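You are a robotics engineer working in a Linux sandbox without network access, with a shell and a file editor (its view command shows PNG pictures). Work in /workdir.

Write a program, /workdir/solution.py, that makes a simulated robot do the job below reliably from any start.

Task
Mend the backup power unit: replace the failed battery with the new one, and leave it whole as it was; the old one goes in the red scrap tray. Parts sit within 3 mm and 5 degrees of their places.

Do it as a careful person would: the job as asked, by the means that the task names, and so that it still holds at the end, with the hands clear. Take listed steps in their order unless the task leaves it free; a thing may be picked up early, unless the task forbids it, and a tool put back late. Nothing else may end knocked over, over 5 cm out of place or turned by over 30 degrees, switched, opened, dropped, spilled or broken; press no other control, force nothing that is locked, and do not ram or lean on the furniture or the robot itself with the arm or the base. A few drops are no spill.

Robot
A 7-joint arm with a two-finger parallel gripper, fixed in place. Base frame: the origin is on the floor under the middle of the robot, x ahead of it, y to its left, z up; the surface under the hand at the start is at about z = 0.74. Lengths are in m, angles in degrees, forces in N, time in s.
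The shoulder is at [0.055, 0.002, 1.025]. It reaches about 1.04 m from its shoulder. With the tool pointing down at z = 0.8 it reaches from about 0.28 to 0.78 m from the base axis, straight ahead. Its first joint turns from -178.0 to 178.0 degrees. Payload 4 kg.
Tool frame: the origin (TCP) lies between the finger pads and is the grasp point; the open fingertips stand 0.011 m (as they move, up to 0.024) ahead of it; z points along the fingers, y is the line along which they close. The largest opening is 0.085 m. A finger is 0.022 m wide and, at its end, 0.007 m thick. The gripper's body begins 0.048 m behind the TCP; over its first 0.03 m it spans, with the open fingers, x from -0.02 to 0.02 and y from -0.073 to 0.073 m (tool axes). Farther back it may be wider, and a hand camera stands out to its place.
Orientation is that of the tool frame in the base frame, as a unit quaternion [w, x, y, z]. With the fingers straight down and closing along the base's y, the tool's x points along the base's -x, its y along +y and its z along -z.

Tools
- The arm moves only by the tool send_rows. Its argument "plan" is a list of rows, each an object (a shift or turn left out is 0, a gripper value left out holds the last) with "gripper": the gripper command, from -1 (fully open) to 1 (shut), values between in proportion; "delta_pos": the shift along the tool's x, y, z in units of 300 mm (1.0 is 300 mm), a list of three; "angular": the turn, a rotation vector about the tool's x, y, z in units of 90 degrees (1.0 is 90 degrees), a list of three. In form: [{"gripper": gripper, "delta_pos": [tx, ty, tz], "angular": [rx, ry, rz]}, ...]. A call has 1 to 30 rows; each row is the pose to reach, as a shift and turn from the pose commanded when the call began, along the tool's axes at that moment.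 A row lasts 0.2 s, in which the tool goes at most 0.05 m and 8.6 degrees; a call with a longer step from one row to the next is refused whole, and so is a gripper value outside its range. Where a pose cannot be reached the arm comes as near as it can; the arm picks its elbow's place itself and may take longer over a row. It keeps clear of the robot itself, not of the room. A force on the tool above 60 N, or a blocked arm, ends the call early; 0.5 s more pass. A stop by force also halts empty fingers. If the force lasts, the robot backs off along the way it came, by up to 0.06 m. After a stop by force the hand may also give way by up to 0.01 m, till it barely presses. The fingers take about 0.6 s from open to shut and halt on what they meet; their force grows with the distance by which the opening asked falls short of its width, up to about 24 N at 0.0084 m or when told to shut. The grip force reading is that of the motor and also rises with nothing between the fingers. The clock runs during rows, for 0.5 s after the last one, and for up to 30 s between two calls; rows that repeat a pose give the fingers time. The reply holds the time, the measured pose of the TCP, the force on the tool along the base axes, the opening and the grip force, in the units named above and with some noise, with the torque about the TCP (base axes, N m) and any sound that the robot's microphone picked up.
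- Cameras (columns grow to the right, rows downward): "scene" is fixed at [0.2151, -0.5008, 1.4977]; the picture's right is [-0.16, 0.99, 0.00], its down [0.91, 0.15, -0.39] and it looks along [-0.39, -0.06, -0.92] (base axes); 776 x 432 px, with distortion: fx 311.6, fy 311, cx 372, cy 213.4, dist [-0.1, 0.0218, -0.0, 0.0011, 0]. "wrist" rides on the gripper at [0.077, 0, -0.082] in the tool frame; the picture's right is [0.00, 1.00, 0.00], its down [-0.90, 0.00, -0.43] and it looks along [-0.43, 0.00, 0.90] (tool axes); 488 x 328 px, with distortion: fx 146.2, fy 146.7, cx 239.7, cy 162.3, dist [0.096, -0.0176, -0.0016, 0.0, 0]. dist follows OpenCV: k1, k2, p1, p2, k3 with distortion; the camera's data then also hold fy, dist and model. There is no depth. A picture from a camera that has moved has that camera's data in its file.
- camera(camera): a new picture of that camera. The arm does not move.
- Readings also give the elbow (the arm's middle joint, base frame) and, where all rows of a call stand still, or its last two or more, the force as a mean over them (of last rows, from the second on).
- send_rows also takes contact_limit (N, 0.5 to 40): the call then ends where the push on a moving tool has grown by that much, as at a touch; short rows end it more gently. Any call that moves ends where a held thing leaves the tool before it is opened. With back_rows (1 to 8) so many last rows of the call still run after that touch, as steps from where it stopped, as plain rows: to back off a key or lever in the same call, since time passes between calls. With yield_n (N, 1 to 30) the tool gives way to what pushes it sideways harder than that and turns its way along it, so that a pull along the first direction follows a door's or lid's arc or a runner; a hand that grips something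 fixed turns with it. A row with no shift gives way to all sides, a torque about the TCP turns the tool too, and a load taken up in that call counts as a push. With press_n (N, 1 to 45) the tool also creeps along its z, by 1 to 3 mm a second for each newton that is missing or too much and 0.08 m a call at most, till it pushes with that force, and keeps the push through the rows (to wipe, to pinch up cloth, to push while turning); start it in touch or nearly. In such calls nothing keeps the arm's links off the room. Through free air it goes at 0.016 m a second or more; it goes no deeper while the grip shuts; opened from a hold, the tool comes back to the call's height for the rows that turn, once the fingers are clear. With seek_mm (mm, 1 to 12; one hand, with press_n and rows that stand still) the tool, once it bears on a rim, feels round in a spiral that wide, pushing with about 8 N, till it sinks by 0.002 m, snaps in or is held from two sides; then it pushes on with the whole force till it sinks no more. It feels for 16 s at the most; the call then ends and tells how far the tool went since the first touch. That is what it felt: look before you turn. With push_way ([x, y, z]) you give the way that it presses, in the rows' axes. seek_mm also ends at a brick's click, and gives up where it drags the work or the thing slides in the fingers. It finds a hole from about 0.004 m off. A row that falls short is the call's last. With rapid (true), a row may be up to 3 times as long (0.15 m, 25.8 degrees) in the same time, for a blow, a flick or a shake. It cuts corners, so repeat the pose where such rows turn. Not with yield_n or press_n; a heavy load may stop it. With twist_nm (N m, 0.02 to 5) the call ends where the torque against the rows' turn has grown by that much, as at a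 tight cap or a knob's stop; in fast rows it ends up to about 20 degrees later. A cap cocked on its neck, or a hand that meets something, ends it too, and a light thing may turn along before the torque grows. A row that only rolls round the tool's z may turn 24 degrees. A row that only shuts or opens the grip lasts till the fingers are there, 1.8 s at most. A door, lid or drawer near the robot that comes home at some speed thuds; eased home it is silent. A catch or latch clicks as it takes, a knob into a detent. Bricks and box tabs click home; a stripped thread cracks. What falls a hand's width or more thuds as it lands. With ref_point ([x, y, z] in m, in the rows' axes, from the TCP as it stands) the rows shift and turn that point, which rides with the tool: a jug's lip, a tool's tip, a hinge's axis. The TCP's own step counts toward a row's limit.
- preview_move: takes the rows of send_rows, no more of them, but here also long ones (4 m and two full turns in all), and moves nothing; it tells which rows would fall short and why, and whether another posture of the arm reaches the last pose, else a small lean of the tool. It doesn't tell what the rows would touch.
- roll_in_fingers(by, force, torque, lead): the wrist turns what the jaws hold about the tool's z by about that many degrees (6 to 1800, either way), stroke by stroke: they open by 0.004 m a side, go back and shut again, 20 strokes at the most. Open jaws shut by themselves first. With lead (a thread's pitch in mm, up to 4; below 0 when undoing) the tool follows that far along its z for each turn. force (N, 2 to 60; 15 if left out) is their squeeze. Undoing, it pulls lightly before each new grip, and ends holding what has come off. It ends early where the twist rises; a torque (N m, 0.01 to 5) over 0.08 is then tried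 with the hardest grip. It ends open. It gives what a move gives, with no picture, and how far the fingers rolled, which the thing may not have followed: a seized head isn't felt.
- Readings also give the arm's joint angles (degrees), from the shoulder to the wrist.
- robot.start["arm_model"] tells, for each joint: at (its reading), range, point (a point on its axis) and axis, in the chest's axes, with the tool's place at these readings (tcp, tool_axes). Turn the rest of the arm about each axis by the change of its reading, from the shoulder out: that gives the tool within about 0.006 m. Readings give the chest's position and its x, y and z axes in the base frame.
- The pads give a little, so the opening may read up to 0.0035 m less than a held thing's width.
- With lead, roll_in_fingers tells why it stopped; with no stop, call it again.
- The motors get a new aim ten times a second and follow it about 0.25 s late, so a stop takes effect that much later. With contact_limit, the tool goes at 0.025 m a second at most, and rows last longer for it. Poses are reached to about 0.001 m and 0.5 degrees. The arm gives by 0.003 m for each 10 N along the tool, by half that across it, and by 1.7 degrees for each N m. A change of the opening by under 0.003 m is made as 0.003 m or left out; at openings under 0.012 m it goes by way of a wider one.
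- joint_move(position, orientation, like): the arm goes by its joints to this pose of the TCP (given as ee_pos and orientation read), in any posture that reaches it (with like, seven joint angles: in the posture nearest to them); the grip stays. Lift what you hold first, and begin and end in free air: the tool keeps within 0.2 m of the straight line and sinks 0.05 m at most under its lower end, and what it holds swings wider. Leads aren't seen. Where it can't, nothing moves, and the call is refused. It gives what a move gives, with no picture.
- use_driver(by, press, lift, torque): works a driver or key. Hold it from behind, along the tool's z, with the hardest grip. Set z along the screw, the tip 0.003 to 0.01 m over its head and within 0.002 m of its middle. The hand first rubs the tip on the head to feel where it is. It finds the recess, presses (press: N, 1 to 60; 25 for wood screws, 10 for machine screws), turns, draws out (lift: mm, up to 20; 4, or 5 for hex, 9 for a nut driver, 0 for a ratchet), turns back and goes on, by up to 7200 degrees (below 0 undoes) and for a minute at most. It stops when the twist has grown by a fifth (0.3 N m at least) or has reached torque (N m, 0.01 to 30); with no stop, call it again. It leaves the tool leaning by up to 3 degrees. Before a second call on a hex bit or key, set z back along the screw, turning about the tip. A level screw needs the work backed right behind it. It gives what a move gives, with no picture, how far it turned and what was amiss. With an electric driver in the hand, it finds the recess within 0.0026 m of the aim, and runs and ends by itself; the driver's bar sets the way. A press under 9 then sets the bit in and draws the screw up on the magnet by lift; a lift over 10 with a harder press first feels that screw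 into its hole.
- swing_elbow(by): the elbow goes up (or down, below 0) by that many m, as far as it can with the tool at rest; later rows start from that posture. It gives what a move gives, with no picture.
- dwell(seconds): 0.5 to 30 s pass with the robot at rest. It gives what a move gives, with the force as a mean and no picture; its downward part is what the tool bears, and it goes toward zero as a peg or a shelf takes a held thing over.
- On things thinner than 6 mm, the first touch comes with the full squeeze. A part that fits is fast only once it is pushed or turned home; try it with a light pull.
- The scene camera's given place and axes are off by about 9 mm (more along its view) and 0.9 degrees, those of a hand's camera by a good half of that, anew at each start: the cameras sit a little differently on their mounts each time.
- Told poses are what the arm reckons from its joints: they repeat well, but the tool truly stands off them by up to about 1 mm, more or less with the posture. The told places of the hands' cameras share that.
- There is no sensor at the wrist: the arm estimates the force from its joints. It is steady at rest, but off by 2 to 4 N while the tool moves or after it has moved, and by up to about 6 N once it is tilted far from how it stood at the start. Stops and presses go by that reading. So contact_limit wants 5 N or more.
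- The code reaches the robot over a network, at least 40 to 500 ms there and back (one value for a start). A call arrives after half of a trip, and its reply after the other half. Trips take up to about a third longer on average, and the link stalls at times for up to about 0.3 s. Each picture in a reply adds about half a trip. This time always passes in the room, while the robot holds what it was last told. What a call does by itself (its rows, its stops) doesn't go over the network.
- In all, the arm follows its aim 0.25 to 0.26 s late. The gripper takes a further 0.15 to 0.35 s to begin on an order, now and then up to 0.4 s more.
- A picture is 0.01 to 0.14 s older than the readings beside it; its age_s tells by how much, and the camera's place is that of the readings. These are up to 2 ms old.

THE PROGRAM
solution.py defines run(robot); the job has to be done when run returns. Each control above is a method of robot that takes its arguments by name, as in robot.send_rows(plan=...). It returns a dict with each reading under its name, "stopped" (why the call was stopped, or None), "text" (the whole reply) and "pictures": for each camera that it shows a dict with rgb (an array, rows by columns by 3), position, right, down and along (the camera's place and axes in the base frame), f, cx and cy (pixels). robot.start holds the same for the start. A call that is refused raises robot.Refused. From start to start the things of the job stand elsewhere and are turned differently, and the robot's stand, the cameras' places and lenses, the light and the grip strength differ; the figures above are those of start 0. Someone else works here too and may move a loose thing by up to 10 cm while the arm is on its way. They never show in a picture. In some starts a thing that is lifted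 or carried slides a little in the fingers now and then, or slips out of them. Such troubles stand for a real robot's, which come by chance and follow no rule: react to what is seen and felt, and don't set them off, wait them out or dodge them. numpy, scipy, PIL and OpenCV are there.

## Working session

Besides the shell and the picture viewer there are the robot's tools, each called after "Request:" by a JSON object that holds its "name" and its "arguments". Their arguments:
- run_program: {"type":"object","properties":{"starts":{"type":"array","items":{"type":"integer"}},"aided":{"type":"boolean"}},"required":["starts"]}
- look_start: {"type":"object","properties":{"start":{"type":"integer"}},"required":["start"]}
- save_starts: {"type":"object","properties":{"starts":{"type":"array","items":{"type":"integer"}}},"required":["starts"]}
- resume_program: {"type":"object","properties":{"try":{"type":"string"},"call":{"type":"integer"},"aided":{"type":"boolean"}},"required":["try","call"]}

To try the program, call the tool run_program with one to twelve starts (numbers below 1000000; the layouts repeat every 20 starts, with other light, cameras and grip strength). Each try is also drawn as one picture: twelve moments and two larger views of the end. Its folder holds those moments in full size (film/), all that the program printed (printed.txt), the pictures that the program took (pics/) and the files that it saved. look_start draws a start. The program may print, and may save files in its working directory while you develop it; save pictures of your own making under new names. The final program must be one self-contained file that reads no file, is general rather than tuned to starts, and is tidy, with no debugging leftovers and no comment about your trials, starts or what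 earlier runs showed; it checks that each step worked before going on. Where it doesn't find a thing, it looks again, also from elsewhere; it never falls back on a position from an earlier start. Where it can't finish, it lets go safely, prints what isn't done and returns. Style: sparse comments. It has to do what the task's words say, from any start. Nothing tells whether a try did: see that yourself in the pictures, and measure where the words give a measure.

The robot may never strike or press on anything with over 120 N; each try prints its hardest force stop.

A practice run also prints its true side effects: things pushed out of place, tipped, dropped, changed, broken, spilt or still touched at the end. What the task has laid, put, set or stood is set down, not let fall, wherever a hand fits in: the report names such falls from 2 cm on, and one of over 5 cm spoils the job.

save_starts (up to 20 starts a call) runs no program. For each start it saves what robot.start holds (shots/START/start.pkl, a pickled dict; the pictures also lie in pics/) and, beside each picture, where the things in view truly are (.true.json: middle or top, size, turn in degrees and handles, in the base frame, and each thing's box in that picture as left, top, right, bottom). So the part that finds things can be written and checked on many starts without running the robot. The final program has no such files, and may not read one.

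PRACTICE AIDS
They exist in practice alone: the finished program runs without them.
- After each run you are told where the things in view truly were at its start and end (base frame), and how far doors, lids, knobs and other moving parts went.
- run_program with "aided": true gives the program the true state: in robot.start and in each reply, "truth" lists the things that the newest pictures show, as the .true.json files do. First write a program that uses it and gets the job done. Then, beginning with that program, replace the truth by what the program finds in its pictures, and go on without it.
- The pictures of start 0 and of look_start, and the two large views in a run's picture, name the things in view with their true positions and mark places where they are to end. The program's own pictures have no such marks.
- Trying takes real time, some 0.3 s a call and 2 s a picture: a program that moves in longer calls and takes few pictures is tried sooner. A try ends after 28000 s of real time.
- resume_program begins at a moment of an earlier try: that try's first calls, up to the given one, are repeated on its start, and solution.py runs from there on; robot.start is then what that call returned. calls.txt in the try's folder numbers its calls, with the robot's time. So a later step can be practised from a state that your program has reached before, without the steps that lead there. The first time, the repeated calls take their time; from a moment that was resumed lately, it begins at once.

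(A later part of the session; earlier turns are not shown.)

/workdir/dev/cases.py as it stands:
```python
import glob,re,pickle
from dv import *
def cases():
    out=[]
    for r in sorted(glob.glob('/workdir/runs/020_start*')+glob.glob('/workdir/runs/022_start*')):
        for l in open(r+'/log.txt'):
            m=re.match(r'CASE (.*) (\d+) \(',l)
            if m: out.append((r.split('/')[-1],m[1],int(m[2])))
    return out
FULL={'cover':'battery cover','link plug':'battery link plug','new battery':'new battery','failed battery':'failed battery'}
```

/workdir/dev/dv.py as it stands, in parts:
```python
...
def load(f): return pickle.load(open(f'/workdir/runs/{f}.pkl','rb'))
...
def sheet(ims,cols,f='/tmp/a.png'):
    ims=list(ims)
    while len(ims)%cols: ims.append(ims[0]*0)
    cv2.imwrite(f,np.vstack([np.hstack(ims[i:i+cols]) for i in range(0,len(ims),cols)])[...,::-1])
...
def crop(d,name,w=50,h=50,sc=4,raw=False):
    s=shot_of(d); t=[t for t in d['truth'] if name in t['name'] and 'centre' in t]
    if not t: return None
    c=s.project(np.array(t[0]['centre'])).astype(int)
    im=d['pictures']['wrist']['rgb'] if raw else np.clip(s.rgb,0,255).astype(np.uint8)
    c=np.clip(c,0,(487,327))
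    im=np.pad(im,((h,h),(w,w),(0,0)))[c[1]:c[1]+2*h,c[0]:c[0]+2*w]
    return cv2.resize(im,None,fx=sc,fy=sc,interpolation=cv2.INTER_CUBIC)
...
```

```bash
cd /workdir/dev; grep -B7 -m1 "fingers missed" ../runs/023_start10/log.txt | cut -c1-170; cat > t28.py <<'E'
from cases import *
ims=[]
for run,n,name in [('023_start8',27,'failed battery'),('023_start9',39,'failed battery'),('023_start10',21,'new battery'),('023_start10',46,'new battery'),('023_start5',28,'new battery')]:
    for k in range(4):
        d=load(f'{run}/s{n+k:03d}'); im=crop(d,name,w=75,h=50,sc=2)
        ims.append(im if im is not None else np.zeros((200,300,3),np.uint8))
sheet(ims,4)
E
python t28.py
```

```text
  #95 t202 n23  (-202.1 136.8 152.6 y-88.6 t-0.2) F [1.3, 0.6, 0.7] gap 0.0571 0.0 j3 -35 j7 5  
  #96 t205 n13  (-193.9 124.2 144.2 y-0.7 t-0.2) F [0.0, -0.5, -0.1] gap 0.0571 0.0 j3 -56 j7 78  
  #97 t208 n8  (-193.2 124.2 143.7 y-0.4 t-45.2) F [1.4, -0.2, 1.4] gap 0.0571 0.2 [-62  45 -34 100  71  78  38]  
  #98 t212 n19 cont=12 (-193.6 123.7 56.2 y-0.4 t-45.2) F [2.3, -0.5, 1.3] gap 0.0571 0.0 [-60  55 -30 101  77  73  28]  
  #99 t214 n1  (-193.4 123.1 56.6 y-0.5 t-44.9) F [2.6, -1.0, 1.1] gap 0.0547 36.3 [-60  55 -30 101  77  73  28]  
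  #100 t215 n2  (-193.4 123.1 56.6 y-0.5 t-44.9) F [2.6, -0.8, 1.1] gap 0.0547 35.6 [-60  55 -30 101  77  73  28]  
  #101 t216 n1  (-193.4 123.1 56.5 y-0.5 t-44.9) F [2.5, -0.8, 1.0] gap 0.0576 0.1 [-60  55 -30 101  77  73  28]  
Trying again: the fingers missed the new battery.
```

View /tmp/a.png

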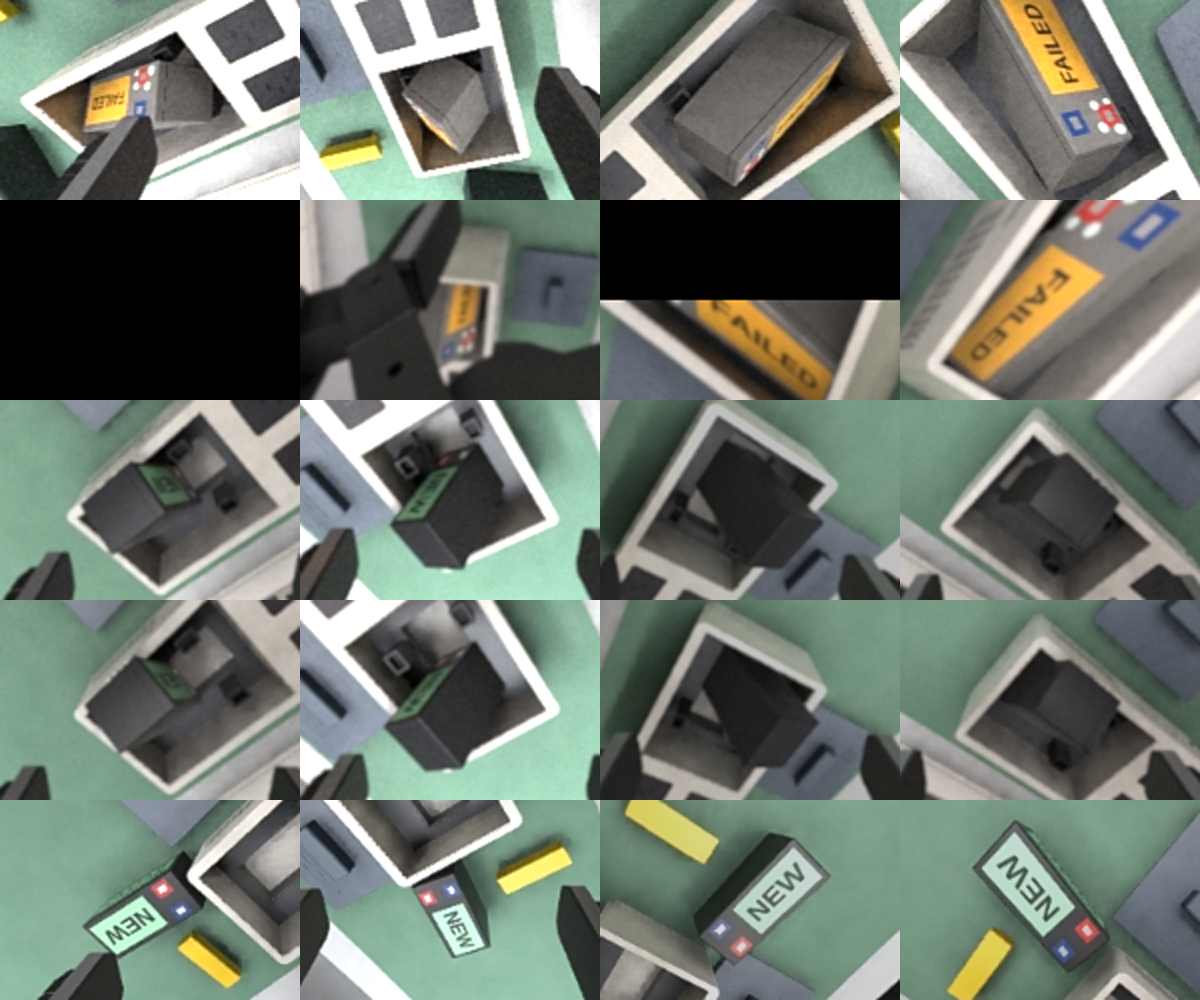

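```bash
cd /workdir/dev; ls -la; wc -l p1_head.py p2_vision.py p3_arm.py p4_job.py; cat mk.sh; cat p1_head.py
```

```text
total 760
drwxr-xr-x 2 agent agent  4096 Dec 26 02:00 .
drwxr-xr-x 7 agent agent  4096 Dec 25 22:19 ..
-rw-r--r-- 1 agent agent  2031 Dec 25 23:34 bench.py
-rw-r--r-- 1 agent agent   942 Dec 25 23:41 bench2.py
-rw-r--r-- 1 agent agent   208 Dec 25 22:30 cal1.npy
-rw-r--r-- 1 agent agent   450 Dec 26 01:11 cases.py
-rw-r--r-- 1 agent agent  1054 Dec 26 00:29 chk.py
-rwxr-xr-x 1 agent agent   375 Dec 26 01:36 dig.sh
-rw-r--r-- 1 agent agent  2903 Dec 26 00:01 dv.py
-rw-r--r-- 1 agent agent  6234 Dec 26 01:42 harness.py
-rw-r--r-- 1 agent agent  6529 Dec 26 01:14 hunt0.py
-rw-r--r-- 1 agent agent  2721 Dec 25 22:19 lib0.py
-rwxr-xr-x 1 agent agent   273 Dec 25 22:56 mk.sh
-rwxr-xr-x 1 agent agent   148 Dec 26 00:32 mkB.sh
-rwxr-xr-x 1 agent agent   148 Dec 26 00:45 mkC.sh
-rw-r--r-- 1 agent agent   547 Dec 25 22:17 mont.py
-rw-r--r-- 1 agent agent 56448 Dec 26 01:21 old4.py
-rw-r--r-- 1 agent agent 13825 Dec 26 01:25 p1_head.py
-rw-r--r-- 1 agent agent 11040 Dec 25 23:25 p1_head.v1
-rw-r--r-- 1 agent agent 12054 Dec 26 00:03 p1_head.v2
-rw-r--r-- 1 agent agent 12164 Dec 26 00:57 p1_head.v3
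-rw-r--r-- 1 agent agent 12164 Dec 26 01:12 p1_head.v4
-rw-r--r-- 1 agent agent 17993 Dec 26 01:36 p2_vision.py
-rw-r--r-- 1 agent agent 11084 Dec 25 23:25 p2_vision.v1
-rw-r--r-- 1 agent agent 11768 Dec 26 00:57 p2_vision.v3
-rw-r--r-- 1 agent agent 11768 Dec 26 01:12 p2_vision.v4
-rw-r--r-- 1 agent agent  7458 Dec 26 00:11 p3_arm.py
-rw-r--r-- 1 agent agent  6735 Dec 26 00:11 p3_arm.v2
-rw-r--r-- 1 agent agent  7458 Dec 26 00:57 p3_arm.v3
-rw-r--r-- 1 agent agent  7458 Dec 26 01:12 p3_arm.v4
-rw-r--r-- 1 agent agent 25886 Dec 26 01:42 p4_job.py
-rw-r--r-- 1 agent agent 20942 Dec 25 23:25 p4_job.v1
-rw-r--r-- 1 agent agent 24387 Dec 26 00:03 p4_job.v2
-rw-r--r-- 1 agent agent 25058 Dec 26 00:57 p4_job.v3
-rw-r--r-- 1 agent agent 25058 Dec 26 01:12 p4_job.v4
-rw-r--r-- 1 agent agent  2156 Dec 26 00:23 scenA.py
-rw-r--r-- 1 agent agent  1349 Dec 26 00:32 scenB.py
-rw-r--r-- 1 agent agent  1519 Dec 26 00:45 scenC.py
-rw-r--r-- 1 agent agent  1863 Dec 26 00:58 scenD.py
-rw-r--r-- 1 agent agent 65162 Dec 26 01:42 sol.py
-rw-r--r-- 1 agent agent 56448 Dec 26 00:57 sol.v3
-rw-r--r-- 1 agent agent 56448 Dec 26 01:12 sol.v4
-rwxr-xr-x 1 agent agent   224 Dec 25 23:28 stats.sh
-rw-r--r-- 1 agent agent   620 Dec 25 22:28 t1.py
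-rw-r--r-- 1 agent agent  1406 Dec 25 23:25 t10.py
-rw-r--r-- 1 agent agent  1594 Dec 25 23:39 t11.py
-rw-r--r-- 1 agent agent  1126 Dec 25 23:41 t12.py
-rw-r--r-- 1 agent agent  2084 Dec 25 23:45 t13.py
-rw-r--r-- 1 agent agent  1816 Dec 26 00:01 t14.py
-rw-r--r-- 1 agent agent  1049 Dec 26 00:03 t15.py
-rw-r--r-- 1 agent agent   483 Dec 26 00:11 t16.py
-rw-r--r-- 1 agent agent   387 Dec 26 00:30 t17.py
-rw-r--r-- 1 agent agent   918 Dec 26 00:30 t18.py
-rw-r--r-- 1 agent agent   509 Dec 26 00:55 t19.py
-rw-r--r-- 1 agent agent  3819 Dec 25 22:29 t2.py
-rw-r--r-- 1 agent agent   375 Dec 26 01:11 t20.py
-rw-r--r-- 1 agent agent  1428 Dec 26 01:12 t21.py
-rw-r--r-- 1 agent agent  1988 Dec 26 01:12 t22.py
-rw-r--r-- 1 agent agent   767 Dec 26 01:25 t23.py
-rw-r--r-- 1 agent agent  2849 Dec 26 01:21 t24.py
-rw-r--r-- 1 agent agent  1135 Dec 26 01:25 t25.py
-rw-r--r-- 1 agent agent  1032 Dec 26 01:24 t26.py
-rw-r--r-- 1 agent agent  2313 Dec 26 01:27 t27.py
-rw-r--r-- 1 agent agent   397 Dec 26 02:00 t28.py
-rw-r--r-- 1 agent agent  4264 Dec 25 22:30 t3.py
-rw-r--r-- 1 agent agent   818 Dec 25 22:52 t4.py
-rw-r--r-- 1 agent agent   706 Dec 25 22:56 t5.py
-rw-r--r-- 1 agent agent   905 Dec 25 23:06 t6.py
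-rw-r--r-- 1 agent agent  1285 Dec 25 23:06 t7.py
-rw-r--r-- 1 agent agent   921 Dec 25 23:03 t8.py
-rw-r--r-- 1 agent agent  1716 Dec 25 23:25 t9.py
-rw-r--r-- 1 agent agent  1424 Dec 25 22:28 v0.py
-rw-r--r-- 1 agent agent 31818 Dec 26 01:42 vis.py
  301 p1_head.py
  331 p2_vision.py
  162 p3_arm.py
  500 p4_job.py
 1294 total
#!/bin/bash
cd /workdir/dev
cat p1_head.py p2_vision.py > vis.py
if [ -f p3_arm.py ]; then cat p1_head.py p2_vision.py p3_arm.py p4_job.py > sol.py; fi
if [ "$1" = final ]; then cp sol.py ../solution.py; elif [ "$1" = dev ]; then cat sol.py harness.py > ../solution.py; fi
"""Replace the failed battery of the backup power unit.

Cover off, link plug out, failed battery into the scrap tray, new battery in, plug and cover back.
Things are found by colour and measured by fitting their edges in the wrist camera's pictures.
Poses are 4 x 4 matrices in the base frame; lengths are in m, angles in degrees.
"""
import collections
import copy
import functools
import itertools

import cv2
import numpy as np
from scipy.ndimage import gaussian_filter1d, map_coordinates
from scipy.spatial.transform import Rotation

MAT_Z = 0.746
MAT_RGB = np.array([122.0, 157.0, 135.0])
MAX_GAP = 0.085


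class Trouble(Exception):
    """A step did not work; it may be tried again."""


class Lost(Trouble):
    """The held part has left the fingers."""


class GiveUp(Exception):
    """The job can't go on."""


# ---------------------------------------------------------------- poses

def pose(p=(0, 0, 0), yaw=0.0, pitch=0.0, roll=0.0):
    T = np.eye(4)
    T[:3, :3] = Rotation.from_euler('ZYX', [yaw, pitch, roll], degrees=True).as_matrix()
    T[:3, 3] = p
    return T


def twist(d):
    T = np.eye(4)
    T[:3, :3] = cv2.Rodrigues(np.array(d[3:6], float))[0]
    T[:3, 3] = d[:3]
    return T


def inv(T):
    return np.linalg.inv(T)


def apply(T, points):
    return np.asarray(points) @ T[:3, :3].T + T[:3, 3]


def shifted(T, dx=0.0, dy=0.0, dz=0.0):
    T = T.copy()
    T[:3, 3] += (dx, dy, dz)
    return T


def at_height(T, z):
    return shifted(T, dz=z - T[2, 3])


def wrap(angle):
    return (angle + 180) % 360 - 180


def yaw_of(T):
    return np.degrees(np.arctan2(T[1, 0] + T[0, 1] * -np.sign(T[2, 2]), T[0, 0] + T[1, 1] * np.sign(T[2, 2])))


def tilt_of(T):
    return np.degrees(np.arccos(np.clip(T[2, 2], -1, 1)))


def level(T):
    return pose(T[:3, 3], np.degrees(np.arctan2(T[1, 0], T[0, 0])))


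def squared(T):
    """T, turned in place until its steepest axis stands plumb."""
    k = np.argmax(abs(T[2, :3]))
    T = T.copy()
    T[:3, :3] = Rotation.align_vectors([(0, 0, np.sign(T[2, k]))], [T[:3, k]])[0].as_matrix() @ T[:3, :3]
    return T


def apart(A, B):
    """Distance and angle between two poses."""
    turn = Rotation.from_matrix(A[:3, :3].T @ B[:3, :3]).magnitude()
    return np.linalg.norm(A[:3, 3] - B[:3, 3]), np.degrees(turn)


def near(A, B, distance, angle):
    return bool(np.all(np.less(apart(A, B), (distance, angle))))


def tool_down(p, yaw, lean=0.0):
    return pose(p, yaw) @ pose(roll=180) @ pose(pitch=lean)


def corners(centre, half):
    return np.array(centre) + np.array(list(itertools.product((-1, 1), repeat=3))) * half


# ---------------------------------------------------------------- models of the things

# Colour mixes that are higher inside an outline than outside it.
BRIGHT = np.array([0.4, 0.2, 0.4])
GREEN = np.array([0.2, 0.8, 0.0])
WARM = np.array([0.7, 0.0, -0.7])
RED = np.array([0.8, -0.8, 0.0])
BLUE = np.array([-1.0, 0.0, 1.0])
SLATE = np.array([-0.25, -1.0, 1.2])
CASE = np.array([0.3, -1.1, 0.3])


def edge(middle, along, length, face, side, mix, weight, flat, fillet=0.0):
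    """Sample rows: point, direction, the two face normals, colour mix, weight, flatness, fillet."""
    s = np.linspace(-length, length, int(np.clip(length / 0.0006, 2, 4) + np.clip(length / 0.003 - 4, 0, 10)))
    rest = np.r_[along, face, side, mix, weight, flat, fillet]
    return np.c_[np.array(middle) + s[:, None] * along, np.tile(rest, (len(s), 1))]


def outline(centre, half, mix, weight=1.0, margin=0.003, sides=((0, 1), (0, -1), (1, 1), (1, -1))):
    """The edges of a flat rectangle that faces up."""
    axes = np.eye(3)
    return np.vstack([edge(centre + axes[k] * sign * half[k], axes[1 - k], half[1 - k] - margin,
                           axes[2], axes[k] * sign, mix, weight, 1) for k, sign in sides])


def silhouette(centre, half, mix, weight=1.0, margin=0.004, fillet=0.0):
    """The edges of a box; each counts only where it bounds the box in the picture."""
    axes, rows = np.eye(3), []
    for k, a, b in itertools.product(range(3), (-1, 1), (-1, 1)):
        i, j = (k + 1) % 3, (k + 2) % 3
        if half[k] > margin:
            middle = centre + axes[i] * a * (half[i] - fillet) + axes[j] * b * (half[j] - fillet)
            rows.append(edge(middle, axes[k], half[k] - margin, axes[i] * a, axes[j] * b, mix, weight, 0, fillet))
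    return np.vstack(rows)


def skin(centre, half, count):
    """Points spread over a box, and their normals, each as long as its share of the surface."""
    step, rows = np.sqrt(8 * half @ np.roll(half, 1) / count), []
    for k, sign in itertools.product(range(3), (-1, 1)):
        cells = [[sign] if i == k else (np.arange(n) + 0.5) * 2 / n - 1 for i, n in enumerate(np.ceil(2 * half / step))]
        points = centre + half * list(itertools.product(*cells))
        rows += [(point, np.eye(3)[k] * sign * 4 * half.prod() / half[k] / len(points)) for point in points]
    return np.swapaxes(rows, 0, 1)


class Model:
    """A thing in its own frame (z up): solid boxes, each a middle and half sizes, and the edges that pictures show.

    The `tipped` edges are looked for only where it does not stand upright. `patches` are what is seen from above at
    the height `top`, each as (colour, weight, x, y, half x, half y); later ones cover earlier ones.
    """

    def __init__(self, name, boxes, edges, tipped=(), patches=(), top=0.0, symmetric=False):
        self.name, self.boxes, self.patches, self.top, self.symmetric = name, np.array(boxes), patches, top, symmetric
        self.edges, self.all_edges = np.vstack(edges), np.vstack([*edges, *tipped])
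        self.points = np.vstack([corners(*box) for box in boxes])

    def distance(self, T, points):
        """The least distance of some points from the thing at T; below zero inside it."""
        d = abs(apply(inv(T), points)[:, None] - self.boxes[:, 0]) - self.boxes[:, 1]
        return np.min(np.linalg.norm(np.maximum(d, 0), axis=-1) + np.minimum(d.max(-1), 0))

    def met(self, eye, rays):
        """After how many of their lengths some rays from an eye meet the thing, if ever; in its frame."""
        a, b = ((self.boxes[:, 0] + s * self.boxes[:, 1] - eye) / (rays[:, None] + 1e-12) for s in (-1, 1))
        enter = np.minimum(a, b).max(-1)
        return np.where((enter > 0) & (enter < np.maximum(a, b).min(-1)), enter, np.inf).min(1)

    def lowest(self, T):
        return apply(T, self.points)[:, 2].min()

    def resting(self, T, z=MAT_Z):
        return shifted(T, dz=z - self.lowest(T))


class Part(Model):
    """A thing that is handled. Its first box is its body, of one `colour` except inside the boxes of its `marks`.

    Upright, it is taken across its `handle` along y, with `slack` more opening and the fingertips at `tip_z`. In the
    unit it sits at `home`, meets its seat `entry` above that, and snaps in if it has a `catch`.
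    `rests` are its ways to lie: pitch, roll, the quarter turns that set it upright, and the axis of the first one.
    """

    def __init__(self, name, colour, handle, slack, tip_z, home, entry, catch, marks=(), rests=(), **model):
        super().__init__(name, **model)
        self.slack, self.tip_z, self.home, self.entry, self.catch = slack, tip_z, home, entry, catch
        self.rests = [(0, 0, 0, None), *rests]
        self.handle = np.array(handle)
        self.frame = silhouette(*self.boxes[0], BRIGHT, margin=0)[:, :3]
        self.skin, self.normals = skin(*self.boxes[0], 220 if marks else 120)
        self.colours, self.paint = [colour], np.zeros(len(self.skin), int)
        for colour, centre, half in marks:
            self.paint[np.all(abs(self.skin - centre) < half, axis=1)] = len(self.colours)
            self.colours.append(colour)


def battery(name, label_mix, label, terminals):
    body, top = ((0, 0, 0), (0.0485, 0.0215, 0.026)), 0.026
    edges = [outline((-0.015, 0, top), (0.029, 0.016), label_mix)]
    edges += [outline((0.032, y, top), (0.007, 0.006), mix, 0.6) for y, mix in terminals]
    marks = [(label, (-0.015, 0, top), (0.029, 0.016, 0.001)), (label, (0, 0.0215, -0.002), (0.042, 0.001, 0.017)),
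             ('pink', (0.032, 0.012, top), (0.007, 0.007, 0.001)), ('blue', (0.032, -0.012, top), (0.007, 0.007, 0.001))]
    patches = [('case', 1, 0, 0, 0.0485, 0.0215), ('pale' if label == 'green' else label, 1.5, -0.015, 0, 0.029, 0.016),
               ('pink', 0.7, 0.032, 0.012, 0.007, 0.006), ('blue', 0.7, 0.032, -0.012, 0.007, 0.006)]
    return Part(name, 'case', slack=0.010, tip_z=0.005, home=pose((-0.0003, 0, 0.032)), entry=0.022, catch=False,
                marks=marks, rests=[(90, 0, 1, 1), (-90, 0, 1, 1), (0, 180, 2, 1), (0, 90, 2, 2), (0, -90, 2, 2)],
                handle=body, boxes=[body], edges=edges, tipped=[silhouette(*body, CASE, 0.6, margin=0.006)],
                patches=patches, top=top)


def power_unit(closed):
    """The unit's frame lies on the mat under the middle of the battery bay, with x toward the outlets."""
    boxes = [((-0.066, 0, RIM / 2), (0.003, 0.056, RIM / 2)), ((0.1046, 0, RIM / 2), (0.0416, 0.056, RIM / 2)),
             ((0, 0, 0.003), (0.063, 0.048, 0.003))]
    case = silhouette((0.0386, 0, RIM / 2), (0.1075, 0.056, RIM / 2), BRIGHT, margin=0.01)
    case = case[case[:, 2] > RIM - 1e-4]
    edges = [case[case[:, 0] > 0.072] if closed else case]
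    patches = [('green', 0.5, 0.0386, 0, 0.15, 0.1), ('white', 1, 0.0386, 0, 0.1075, 0.056)]
    for s in (-1, 1):
        boxes += [((0, s * 0.052, RIM / 2), (0.063, 0.004, RIM / 2)),
                  ((0, s * 0.035, 0.014), (0.063, 0.0125, 0.014)), ((s * 0.056, 0, 0.014), (0.007, 0.048, 0.014)),
                  ((0.0313, s * 0.0315, 0.029), (0.008, 0.007, 0.029))]
        edges.append(outline((0.1053, s * 0.025, RIM + 0.0005), (0.024, 0.017), -BRIGHT, margin=0.005))
        patches.append(('dark', 0.5, 0.1053, s * 0.025, 0.024, 0.017))
    if closed:
        edges.append(silhouette((0, 0, RIM + 0.0015), (0.067, 0.052, 0.0015), SLATE - 0.3 * BRIGHT, margin=0.007))
        patches.append(('slate', 1, 0, 0, 0.067, 0.052))
    else:
        edges.append(outline((0, 0, RIM), (0.063, 0.048), -BRIGHT, 0.5, margin=0.006))
        patches.append((None, 0, 0, 0, 0.063, 0.048))
    return Model('power unit', boxes, edges, patches=patches, top=RIM)


RIM = 0.076
UNIT, UNIT_CLOSED = power_unit(False), power_unit(True)
TRAY = Model('scrap tray',
             boxes=[((0, 0, 0.002), (0.075, 0.055, 0.002))]
             + [((0, s * 0.052, 0.012), (0.075, 0.003, 0.012)) for s in (-1, 1)]
             + [((s * 0.072, 0, 0.012), (0.003, 0.055, 0.012)) for s in (-1, 1)],
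             edges=[silhouette((0, 0, 0.012), (0.075, 0.055, 0.012), RED, margin=0.012, fillet=0.002)],
             patches=[('not red', 0.7, 0, 0, 0.09, 0.07), ('red', 1, 0, 0, 0.075, 0.055)], top=0.022, symmetric=True)
PLATE, LIP, HANDLE = (((0, 0, -0.0065), (0.067, 0.052, 0.0015)), ((0, 0, -0.011), (0.062, 0.047, 0.003)),
                      ((0, 0, 0.0045), (0.032, 0.008, 0.0095)))
COVER = Part('cover', 'slate', slack=0.020, tip_z=-0.003, home=pose((0, 0, 0.084)), entry=0.006, catch=True,
             handle=HANDLE, boxes=[PLATE, LIP, HANDLE],
             edges=[silhouette(*PLATE, SLATE, margin=0.007)], tipped=[silhouette(*HANDLE, SLATE)], symmetric=True)
BAR = ((0, 0, 0.00425), (0.0368, 0.011, 0.00725))
LEGS = [((s * 0.0313, 0, -0.00725), (0.004, 0.006, 0.00425)) for s in (-1, 1)]
PLUG = Part('link plug', 'yellow', slack=0.012, tip_z=-0.001, home=pose((0.0313, 0, 0.0615), yaw=-90), entry=0.0085,
            catch=True, rests=[(0, 90, 1, 0), (0, -90, 1, 0), (0, 180, 2, 0)], handle=BAR, boxes=[BAR, *LEGS],
            edges=[silhouette(*BAR, WARM, margin=0.003, fillet=0.0016)]
            + [silhouette(*leg, WARM, margin=0.002, fillet=0.0005) for leg in LEGS], symmetric=True)
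OLD = battery('failed battery', WARM, 'warm', [(-0.012, BLUE)])
NEW = battery('new battery', GREEN, 'green', [(0.012, RED), (-0.012, BLUE)])


def tip_ahead(gap):
    """How far the fingertips stand ahead of the TCP."""
    return np.sqrt(0.0575 ** 2 - (gap / 2 - 0.0057) ** 2) - 0.033


def hand_pieces(gap):
    """Convex pieces of the gripper in the tool frame."""
    g, t = gap / 2, tip_ahead(gap)
    profiles = [(0.011, [(g, t), (g + 0.0075, t), (g + 0.009, t - 0.0375), (g, t - 0.0375)]),
                (0.013, [(g + 0.001, t - 0.0375), (g + 0.009, t - 0.019), (g + 0.014, t - 0.034), (g + 0.001, t - 0.05)]),
                (0.013, [(g + 0.01, t - 0.035), (g + 0.02, t - 0.041), (g + 0.032, t - 0.047), (g + 0.032, t - 0.057),
                         (g + 0.001, t - 0.05)]),
                (0.0195, [(g + 0.001, t - 0.042), (g + 0.012, t - 0.039), (g + 0.014, t - 0.047), (0.02, -0.08),
                          (0.007, -0.078)]),
                (0.012, [(g + 0.02, t - 0.05), (g + 0.032, t - 0.05), (0.068, -0.07), (0.068, -0.092), (0.03, -0.09)]),
                (0.02, [(0, -0.05), (0.015, -0.05), (0.03, -0.062), (0.04, -0.09), (0, -0.09)]),
                (0.037, [(0, -0.076), (0.022, -0.08), (0.03, -0.1), (0, -0.1)])]
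    return [np.array([(a * half, s * y, z) for y, z in points for a in (-1, 1)])
            for half, points in profiles for s in (-1, 1)]


@functools.lru_cache
def hand_points(gap):
    """Points on the gripper, its camera and the wrist, for clearances."""
    points = [corners((0.075, 0, -0.092), (0.025, half, 0.02)) for half in (0.013, 0.04)]
    points += [apply(pose((0, 0, -back), yaw), [(0.052, 0, 0)]) for back in np.arange(0.11, 0.37, 0.03) for yaw in range(0, 360, 45)]
    for piece in hand_pieces(gap):
        ring = piece.reshape(-1, 2, 3)
        for s in (0, 1 / 3, 2 / 3):
            between = ring + s * (np.roll(ring, 1, axis=0) - ring)
            points += [between[:, 0], between[:, 1], between.mean(1)]
    return np.vstack(points)
```

```bash
cd /workdir/dev; cat p2_vision.py
```

```text
# ---------------------------------------------------------------- pictures

MOUNT = pose((0.077, 0, -0.082), pitch=-25.5) @ pose(yaw=90)


def ramp(x, low, high):
    return np.clip((x - low) / (high - low), 0, 1)


def colour_map(rgb, name):
    """How well each pixel, balanced on the mat, fits a named colour (0 to 1)."""
    if name.startswith('not '):
        return 1 - colour_map(rgb, name[4:])
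    r, g, b = np.moveaxis(np.log(rgb + 10), -1, 0)
    light = rgb.mean(-1)
    neutral = ramp(np.hypot(r - g, b - g), 0.22, 0.14)
    warm = ramp(np.minimum(r, g) - b, 0.15, 0.35) * ramp(r - g, -0.22, -0.1)
    return {'green': lambda: ramp(g - r, 0.1, 0.18) * ramp(g - b, 0.05, 0.11) * ramp(light, 35, 60),
            'warm': lambda: warm,
            'yellow': lambda: warm * ramp(r - g, 0.33, 0.19),
            'red': lambda: ramp(r - g, 0.25, 0.55) * ramp(g - b, 0.6, 0.4),
            'pink': lambda: ramp(r - g, 0.1, 0.3) * ramp(g - b, 0.25, 0.1),
            'blue': lambda: ramp(b - r, 0.1, 0.28) * ramp(b - g, 0.07, 0.17),
            'slate': lambda: ramp(b - r, 0.08, 0.15) * ramp(b - g, 0.02, 0.06) * ramp(light, 35, 55),
            'white': lambda: neutral * ramp(light, 110, 150),
            'pale': lambda: ramp(g - np.maximum(r, b), -0.08, -0.04) * ramp(abs(r - b), 0.35, 0.25) * ramp(light, 60, 100),
            'dark': lambda: ramp(light, 115, 80),
            'case': lambda: np.maximum(neutral * ramp(light, 180, 140), ramp(light, 70, 50))}[name]()


class Lens:
    """What is learnt about the wrist camera: the error of its mount, and how far bright edges spread (px)."""

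    def __init__(self):
        self.error, self.spread = np.zeros(6), 0.7


class Shot:
    """A picture with its geometry, the tool's pose, and how far each pixel sees before something known is in the way."""

    def __init__(self, picture, lens=None, gap=MAX_GAP):
        self.lens = lens
        self.f = np.array([picture['f'], picture.get('fy', picture['f'])])
        self.c = np.array([picture['cx'], picture['cy']])
        self.dist = np.array(picture.get('dist', np.zeros(5)), float)
        u, _, vt = np.linalg.svd(np.array([picture['right'], picture['down'], picture['along']]).T)
        self.told = pose(picture['position'])
        self.told[:3, :3] = u @ vt
        self.tool = self.told @ inv(MOUNT)
        raw = np.asarray(picture['rgb'], np.float32)
        smooth = cv2.blur(raw, (3, 3))
        mat = smooth[colour_map(smooth, 'green') > 0.9]
        self.rgb = raw * (MAT_RGB / np.median(mat, axis=0) if len(mat) > 500 else np.ones(3)).astype(np.float32)
        self.depth = np.full(raw.shape[:2], np.inf, np.float32)
        if lens:
            for piece in hand_pieces(gap):
                self.hide(apply(self.tool, piece))

    @property
    def camera(self):
        return self.tool @ twist(self.lens.error) @ MOUNT if self.lens else self.told

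    def project(self, points):
        camera = self.camera
        q = (points - camera[:3, 3]) @ camera[:3, :3]
        xy = q[..., :2] / np.maximum(q[..., 2:], 1e-3)
        radius = np.linalg.norm(xy, axis=-1, keepdims=True)
        beyond = np.maximum(radius / 2.0, 1)
        x, y = np.moveaxis(xy / beyond, -1, 0)
        k1, k2, p1, p2, k3 = self.dist
        r2 = x * x + y * y
        radial = 1 + r2 * (k1 + r2 * (k2 + r2 * k3))
        bent = np.stack([x * radial + 2 * p1 * x * y + p2 * (r2 + 2 * x * x),
                         y * radial + p1 * (r2 + 2 * y * y) + 2 * p2 * x * y], -1)
        return bent * np.minimum(beyond, 20) * self.f + self.c

    def hide(self, points):
        """Leave out the part of the picture that a convex body covers."""
        hull = cv2.convexHull(np.round(self.project(points)).astype(np.int32))
        cv2.fillConvexPoly(self.depth, hull, 0)
        cv2.polylines(self.depth, [hull], True, 0, 5)

    def among(self, things):
        """A copy in which some things, given with their poses, hide what lies behind them."""
        shot, (h, w) = copy.copy(self), self.depth.shape
        pixels = np.mgrid[1:w:3, 1:h:3].T
        rays = cv2.undistortPoints((pixels.reshape(-1, 1, 2) - self.c) / self.f, np.eye(3), self.dist)[:, 0]
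        rays = np.c_[rays, np.ones(len(rays))] / np.hypot(np.hypot(*rays.T), 1)[:, None]
        for model, T in things.items():
            camera = inv(T) @ self.camera
            depth = model.met(camera[:3, 3], rays @ camera[:3, :3].T).reshape(pixels.shape[:2])
            shot.depth = np.minimum(shot.depth, cv2.resize(depth, (w, h), interpolation=cv2.INTER_NEAREST))
        return shot

    def sees(self, points, border=2):
        """Which points are in view, and the rows and columns of their pixels."""
        pixels = np.round(self.project(points)[..., ::-1]).astype(int)
        inside = np.clip(pixels, border, np.subtract(self.depth.shape, border + 1))
        index = inside[..., 0], inside[..., 1]
        distance = np.linalg.norm(points - self.camera[:3, 3], axis=-1)
        return np.all(inside == pixels, axis=-1) & (distance < self.depth[index] + 0.005), index

    def from_above(self, frame, half, step):
        """The picture redrawn on the frame's xy plane: colours, where they are valid, and the grid's points."""
        x, y = np.meshgrid(np.arange(-half[0], half[0], step), np.arange(-half[1], half[1], step))
        points = apply(frame, np.stack([x, y, np.zeros_like(x)], -1))
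        pixels = self.project(points).astype(np.float32)
        return cv2.remap(self.rgb, pixels[..., 0], pixels[..., 1], cv2.INTER_LINEAR), self.sees(points)[0], points


def search(shot, model, frame, half):
    """The best few matches of a model's patches, upright at the frame's height: scores (0 to 1) and poses."""
    size = max(np.hypot(abs(p[2]) + p[4], abs(p[3]) + p[5]) for p in model.patches)
    step = 0.004 if size > 0.08 else 0.0025
    rgb, valid, points = shot.from_above(shifted(frame, dz=model.top), np.add(half, size), step)
    maps = {p[0]: np.where(valid, colour_map(rgb, p[0]), 0.25).astype(np.float32) for p in model.patches if p[0]}
    n = int(size / step)
    x, y = np.meshgrid(*[np.arange(-n, n + 1) * step] * 2)
    matches = []
    for yaw in (range(-90, 90, 5) if model.symmetric else range(0, 360, 5)):
        c, s = np.cos(np.radians(yaw)), np.sin(np.radians(yaw))
        owner = np.full(x.shape, -1)
        for i, (_, _, px, py, hx, hy) in enumerate(model.patches):
            owner[(abs(c * x + s * y - px) <= hx) & (abs(c * y - s * x - py) <= hy)] = i
        score = 0
        for i, (colour, weight, *_) in enumerate(model.patches):
            if colour:
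                kernel = ((owner == i) / (owner == i).sum()).astype(np.float32)
                mean = cv2.matchTemplate(maps[colour], kernel, cv2.TM_CCORR)
                score = score + weight * np.log(np.maximum(mean, 0) + 0.05)
        row, col = np.unravel_index(np.argmax(score), score.shape)
        matches.append((np.exp(score[row, col] / sum(p[1] for p in model.patches)) - 0.05,
                        pose(points[row + n, col + n] - (0, 0, model.top), yaw_of(frame) + yaw)))
    best = []
    for score, T in sorted(matches, key=lambda match: -match[0]):
        if score > 0.45 and len(best) < 6 and not any(near(T, other, 0.015, 18) for _, other in best):
            best.append((score, T))
    return best


class Edges:
    """Where a shot shows the edges of a model, looked for within a radius (px) of where a pose puts them."""

    def __init__(self, shot, model, T, radius):
        edges, eye = model.edges if T[2, 2] > 0.9 else model.all_edges, apply(inv(T), shot.camera[:3, 3])
        ray = eye - edges[:, :3]
        ray /= np.linalg.norm(ray, axis=1, keepdims=True)
        face, side = np.sum(ray * edges[:, 6:9], 1), np.sum(ray * edges[:, 9:12], 1)
        flat = edges[:, 16] > 0
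        keep = np.where(flat, face > 0.3, face * side < 0)
        facing_up = np.where(face > 0, edges[:, 6:9] @ T[2, :3], edges[:, 9:12] @ T[2, :3]) > 0.5
        edges, ray, flat, facing_up = edges[keep], ray[keep], flat[keep], facing_up[keep]
        edges[~facing_up, 15] *= 0.3  # side faces lie in shade
        out = np.cross(edges[:, 3:6], ray)
        out /= np.linalg.norm(out, axis=1, keepdims=True) + 1e-9
        out *= np.sign(np.sum(out * (edges[:, 9:12] + ~flat[:, None] * edges[:, 6:9]), 1))[:, None]
        points = edges[:, :3] + out * edges[:, 17:]
        at = shot.project(apply(T, points))
        along = shot.project(apply(T, points + 1e-4 * edges[:, 3:6])) - at
        along /= np.linalg.norm(along, axis=1, keepdims=True) + 1e-12
        normal = along[:, ::-1] * (1, -1)
        normal *= np.sign(np.sum(normal * (shot.project(apply(T, points + 1e-4 * out)) - at), 1))[:, None]
        seen = shot.sees(apply(T, points), 5)[0] & (flat | np.isinf(model.met(eye, points + 0.0015 * out - eye)))
        edges, points, at, along, normal = (a[seen] for a in (edges, points, at, along, normal))

        offsets = np.arange(-radius - 2.5, radius + 2.6, 0.5)
        grid = (at[:, None, None] + offsets[:, None, None] * normal[:, None, None]
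                + np.array([-1.0, 0, 1])[:, None] * along[:, None, None])
        colours = np.stack([map_coordinates(shot.rgb[..., k], [grid[..., 1], grid[..., 0]], order=1, mode='nearest')
                            for k in range(3)], -1).mean(2)
        fall = -2 * gaussian_filter1d(np.sum(colours * edges[:, None, 12:15], -1), 1.5, order=1, mode='nearest')
        rows = np.arange(len(at))
        k = 5 + np.argmax((fall * np.exp(-0.5 * (offsets / (radius + 1)) ** 2))[:, 5:-5], axis=1)
        for _ in range(2):
            k = np.clip(k + np.argmax([fall[rows, k - 1], fall[rows, k], fall[rows, k + 1]], 0) - 1, 5, len(offsets) - 6)
        before, peak, after = fall[rows, k - 1], fall[rows, k], fall[rows, k + 1]
        found = (peak > 4) & (peak >= before) & (peak >= after)
        offset = offsets[k] + 0.25 * (before - after) / np.minimum(before - 2 * peak + after, -1e-6)
        inner, outer = colours[rows, k - 5].mean(-1), colours[rows, k + 5].mean(-1)

        self.shot, self.count, self.worth = shot, edges[:, 15].sum(), edges[found, 15]
        self.points, self.normal = points[found], normal[found]
        self.pixels = (at + offset[:, None] * normal)[found]
        self.contrast = ((inner - outer) / (inner + outer + 1))[found]
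        self.weight = (edges[:, 15] * ramp(peak, 0, 12))[found]

    def misses(self, T):
        gap = np.sum((self.shot.project(apply(T, self.points)) - self.pixels) * self.normal, 1)
        return gap + self.shot.lens.spread * self.contrast


def solve(residuals, x, sigma, scale):
    """Robust Gauss-Newton steps on x, held to zero by a prior of width sigma; also gives x's deviations."""
    for _ in range(4):
        r, weight = residuals(x)
        J = np.stack([(residuals(x + 1e-5 * e)[0] - r) / 1e-5 for e in np.eye(len(x))], 1)
        w = weight / (1 + (r / scale) ** 2) / max(scale, 0.6) ** 2
        H = J.T @ (J * w[:, None]) + np.diag(sigma ** -2)
        x = x - np.linalg.solve(H, J.T @ (w * r) + x / sigma ** 2)
    return x, np.sqrt(np.diag(np.linalg.inv(H)))


def freedom(shift, turn):
    return np.r_[np.maximum(shift, 1e-6), np.radians(np.maximum(turn, 1e-4))]


FLAT = freedom((0.02, 0.02, 0), (0, 0, 15))
FREE = freedom((0.02, 0.02, 0.02), (20, 20, 15))
IN_JAWS = freedom((0.01, 0.0007, 0.01), (0.7, 15, 0.7))
UNMOVED = freedom((0.001, 0.0007, 0.0002), (0.2, 0.2, 0.5))
MOUNT_ERROR = freedom((0.005, 0.005, 0.005), (0.6, 0.6, 0.6))


class Fit:
    """A pose refined on the edges in some shots; `good` is the share of the visible edge points that agree.

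    It is free by `sigma` along and about level axes, or those of `axes`.
    """

    def __init__(self, shots, model, start, sigma, radii=(8, 5, 3, 2, 1.5), axes=None, calibrate=False):
        lens, frame = shots[0].lens, level(start)
        if axes is not None:
            frame[:3, :3] = axes[:3, :3]
        rest, x = inv(frame) @ start, np.zeros(6)
        if calibrate:
            x, sigma = np.r_[x, lens.error, lens.spread], np.r_[sigma, MOUNT_ERROR, 1.0]

        def residuals(x):
            if calibrate:
                lens.error, lens.spread = x[6:12], x[12]
            T = frame @ twist(x) @ rest
            return np.concatenate([e.misses(T) for e in found]), np.concatenate([e.weight for e in found])

        for radius in radii:
            found = [Edges(shot, model, frame @ twist(x) @ rest, radius) for shot in shots]
            x, self.deviation = solve(residuals, x, sigma, radius / 4)
        self.pose = frame @ twist(x) @ rest
        self.hits = np.concatenate([e.worth for e in found]) @ (abs(residuals(x)[0]) < 0.9)
        self.good = self.hits / max(sum(e.count for e in found), 15)

    def holds(self, share):
        return self.good >= share and max(self.deviation[:2]) < 0.0025


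class Hunt:
    """Looks for a part, lying in any way, in shots from several sides: first by its colours, then by its edges."""

    # How much a colour tells against the room, the bare mat, and a known thing.
    GAIN = {'case': (0.15, 1, 0.25), 'green': (0, 0, 1)}

    def __init__(self, shots, part):
        self.shots, self.part, self.evidence = shots, part, []
        gain = np.array([self.GAIN.get(colour, (0.4, 1, 1)) for colour in part.colours]).T
        for shot in shots:
            ground = np.zeros(shot.depth.shape, np.uint8)
            mat = cv2.findNonZero(cv2.erode((colour_map(cv2.blur(shot.rgb, (5, 5)), 'green') > 0.5).astype(np.uint8), np.ones((15, 15))))
            if mat is not None:
                cv2.fillConvexPoly(ground, cv2.convexHull(mat), 1)
            ground[np.isfinite(shot.depth)] = 2
            match = np.stack([colour_map(shot.rgb, colour) for colour in part.colours], -1)
            self.evidence.append((match * gain[ground] - 0.6 * (1 - match)).astype(np.float32))

    def score(self, poses):
        """The evidence that the part would cover at each of some poses, summed over the shots' pixels."""
        turn = np.swapaxes(poses[:, :3, :3], 1, 2)
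        points, normals = self.part.skin @ turn + poses[:, None, :3, 3], self.part.normals @ turn
        total = -2e4 * np.maximum(MAT_Z - 0.003 - points[..., 2].min(1), 0)
        for shot, evidence in zip(self.shots, self.evidence):
            seen, index = shot.sees(points)
            rays = shot.camera[:3, 3] - points
            area = np.maximum(np.sum(rays * normals, -1), 0) / np.linalg.norm(rays, axis=-1) ** 3 * shot.f.prod()
            total += np.sum(area * seen * evidence[(*index, self.part.paint)], 1)
        return total

    def clouds(self, place, half):
        """The few clouds of points round a place that have the part's colours from most sides."""
        cells = np.mgrid[-half:half:0.008, -half:half:0.008, 0.008:0.13:0.008].reshape(3, -1).T + (*place[:2], MAT_Z)
        votes = 0
        for shot, evidence in zip(self.shots, self.evidence):
            seen, index = shot.sees(cells)
            votes = votes + seen * cv2.blur(evidence[..., :2].max(-1), (7, 7))[index]
        cells = cells[np.argsort(-votes)[:np.sum(votes > 0.3 * votes.max())]]
        for _ in range(4):
            if len(cells):
                close = np.linalg.norm(cells - cells[0], axis=1) < 0.075
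                yield cells[close][:400]
                cells = cells[~close]

    def guesses(self, cloud):
        """The two best distinct poses in a cloud, with their scores: random ones, bettered in ever smaller steps."""
        random = np.random.default_rng(0)
        poses = np.tile(np.eye(4), (3000, 1, 1))
        poses[:, :3, :3] = Rotation.from_quat(random.normal(size=(len(poses), 4))).as_matrix()
        poses[:, :3, 3] = random.normal(random.choice(cloud, len(poses)), 0.005)
        poses = poses[np.argsort(-self.score(poses))[:40]]
        for step in (0.007, 0.006, 0.004, 0.003, 0.0025, 0.002, 0.0015, 0.001):
            tries = np.repeat(poses, 16, axis=0)
            steps = random.normal(0, step, (len(tries), 6)) * (np.arange(len(tries)) % 16 > 0)[:, None]
            tries[:, :3, :3] = Rotation.from_rotvec(33 * steps[:, 3:]).as_matrix() @ tries[:, :3, :3]
            tries[:, :3, 3] += steps[:, :3]
            scores = self.score(tries).reshape(-1, 16)
            poses = tries[16 * np.arange(len(poses)) + scores.argmax(1)]
        best, *others = sorted(zip(scores.max(1), poses), key=lambda guess: -guess[0])
        return [best] + [(score, T) for score, T in others
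                         if apart(T, best[1])[0] > 0.02 or abs(T[:3, 0] @ best[1][:3, 0]) < 0.9][:1]

    def fits(self, guess, score):
        """Fits from a guess rolled over in all ways that keep most of a score; one flat on the mat gets a bonus."""
        part, body = self.part, pose(self.part.boxes[0, 0])
        for yaw, roll in itertools.product((0,) if part.symmetric else (0, 180), range(0, 360, 45)):
            T = guess @ body @ pose(yaw=yaw, roll=roll) @ inv(body)
            if self.score(T[None])[0] > 0.6 * score:
                fit = Fit(self.shots, part, T, FREE)
                yield 0, fit
                flat = part.resting(squared(fit.pose))
                if near(fit.pose, flat, 0.012, 25):
                    yield 0.1, Fit(self.shots, part, flat, FLAT)

    def best(self, place, half):
        """The fit round a place that best agrees in edges and colours, or None."""
        groups = [self.guesses(cloud) for cloud in self.clouds(place, half)]
        options, enough = [], max([50] + [0.25 * group[0][0] for group in groups])
        for group in groups:
            score = group[0][0]
            options += [(bonus + fit.good + 0.04 * fit.pose[2, 2] + self.score(fit.pose[None])[0] / score, fit)
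                        for _, guess in group if score > enough for bonus, fit in self.fits(guess, score) if fit.holds(0.6)]
        if options:
            most = max(fit.hits for _, fit in options)
            return max(options, key=lambda option: option[0] + 0.2 * option[1].hits / most)[1]
```

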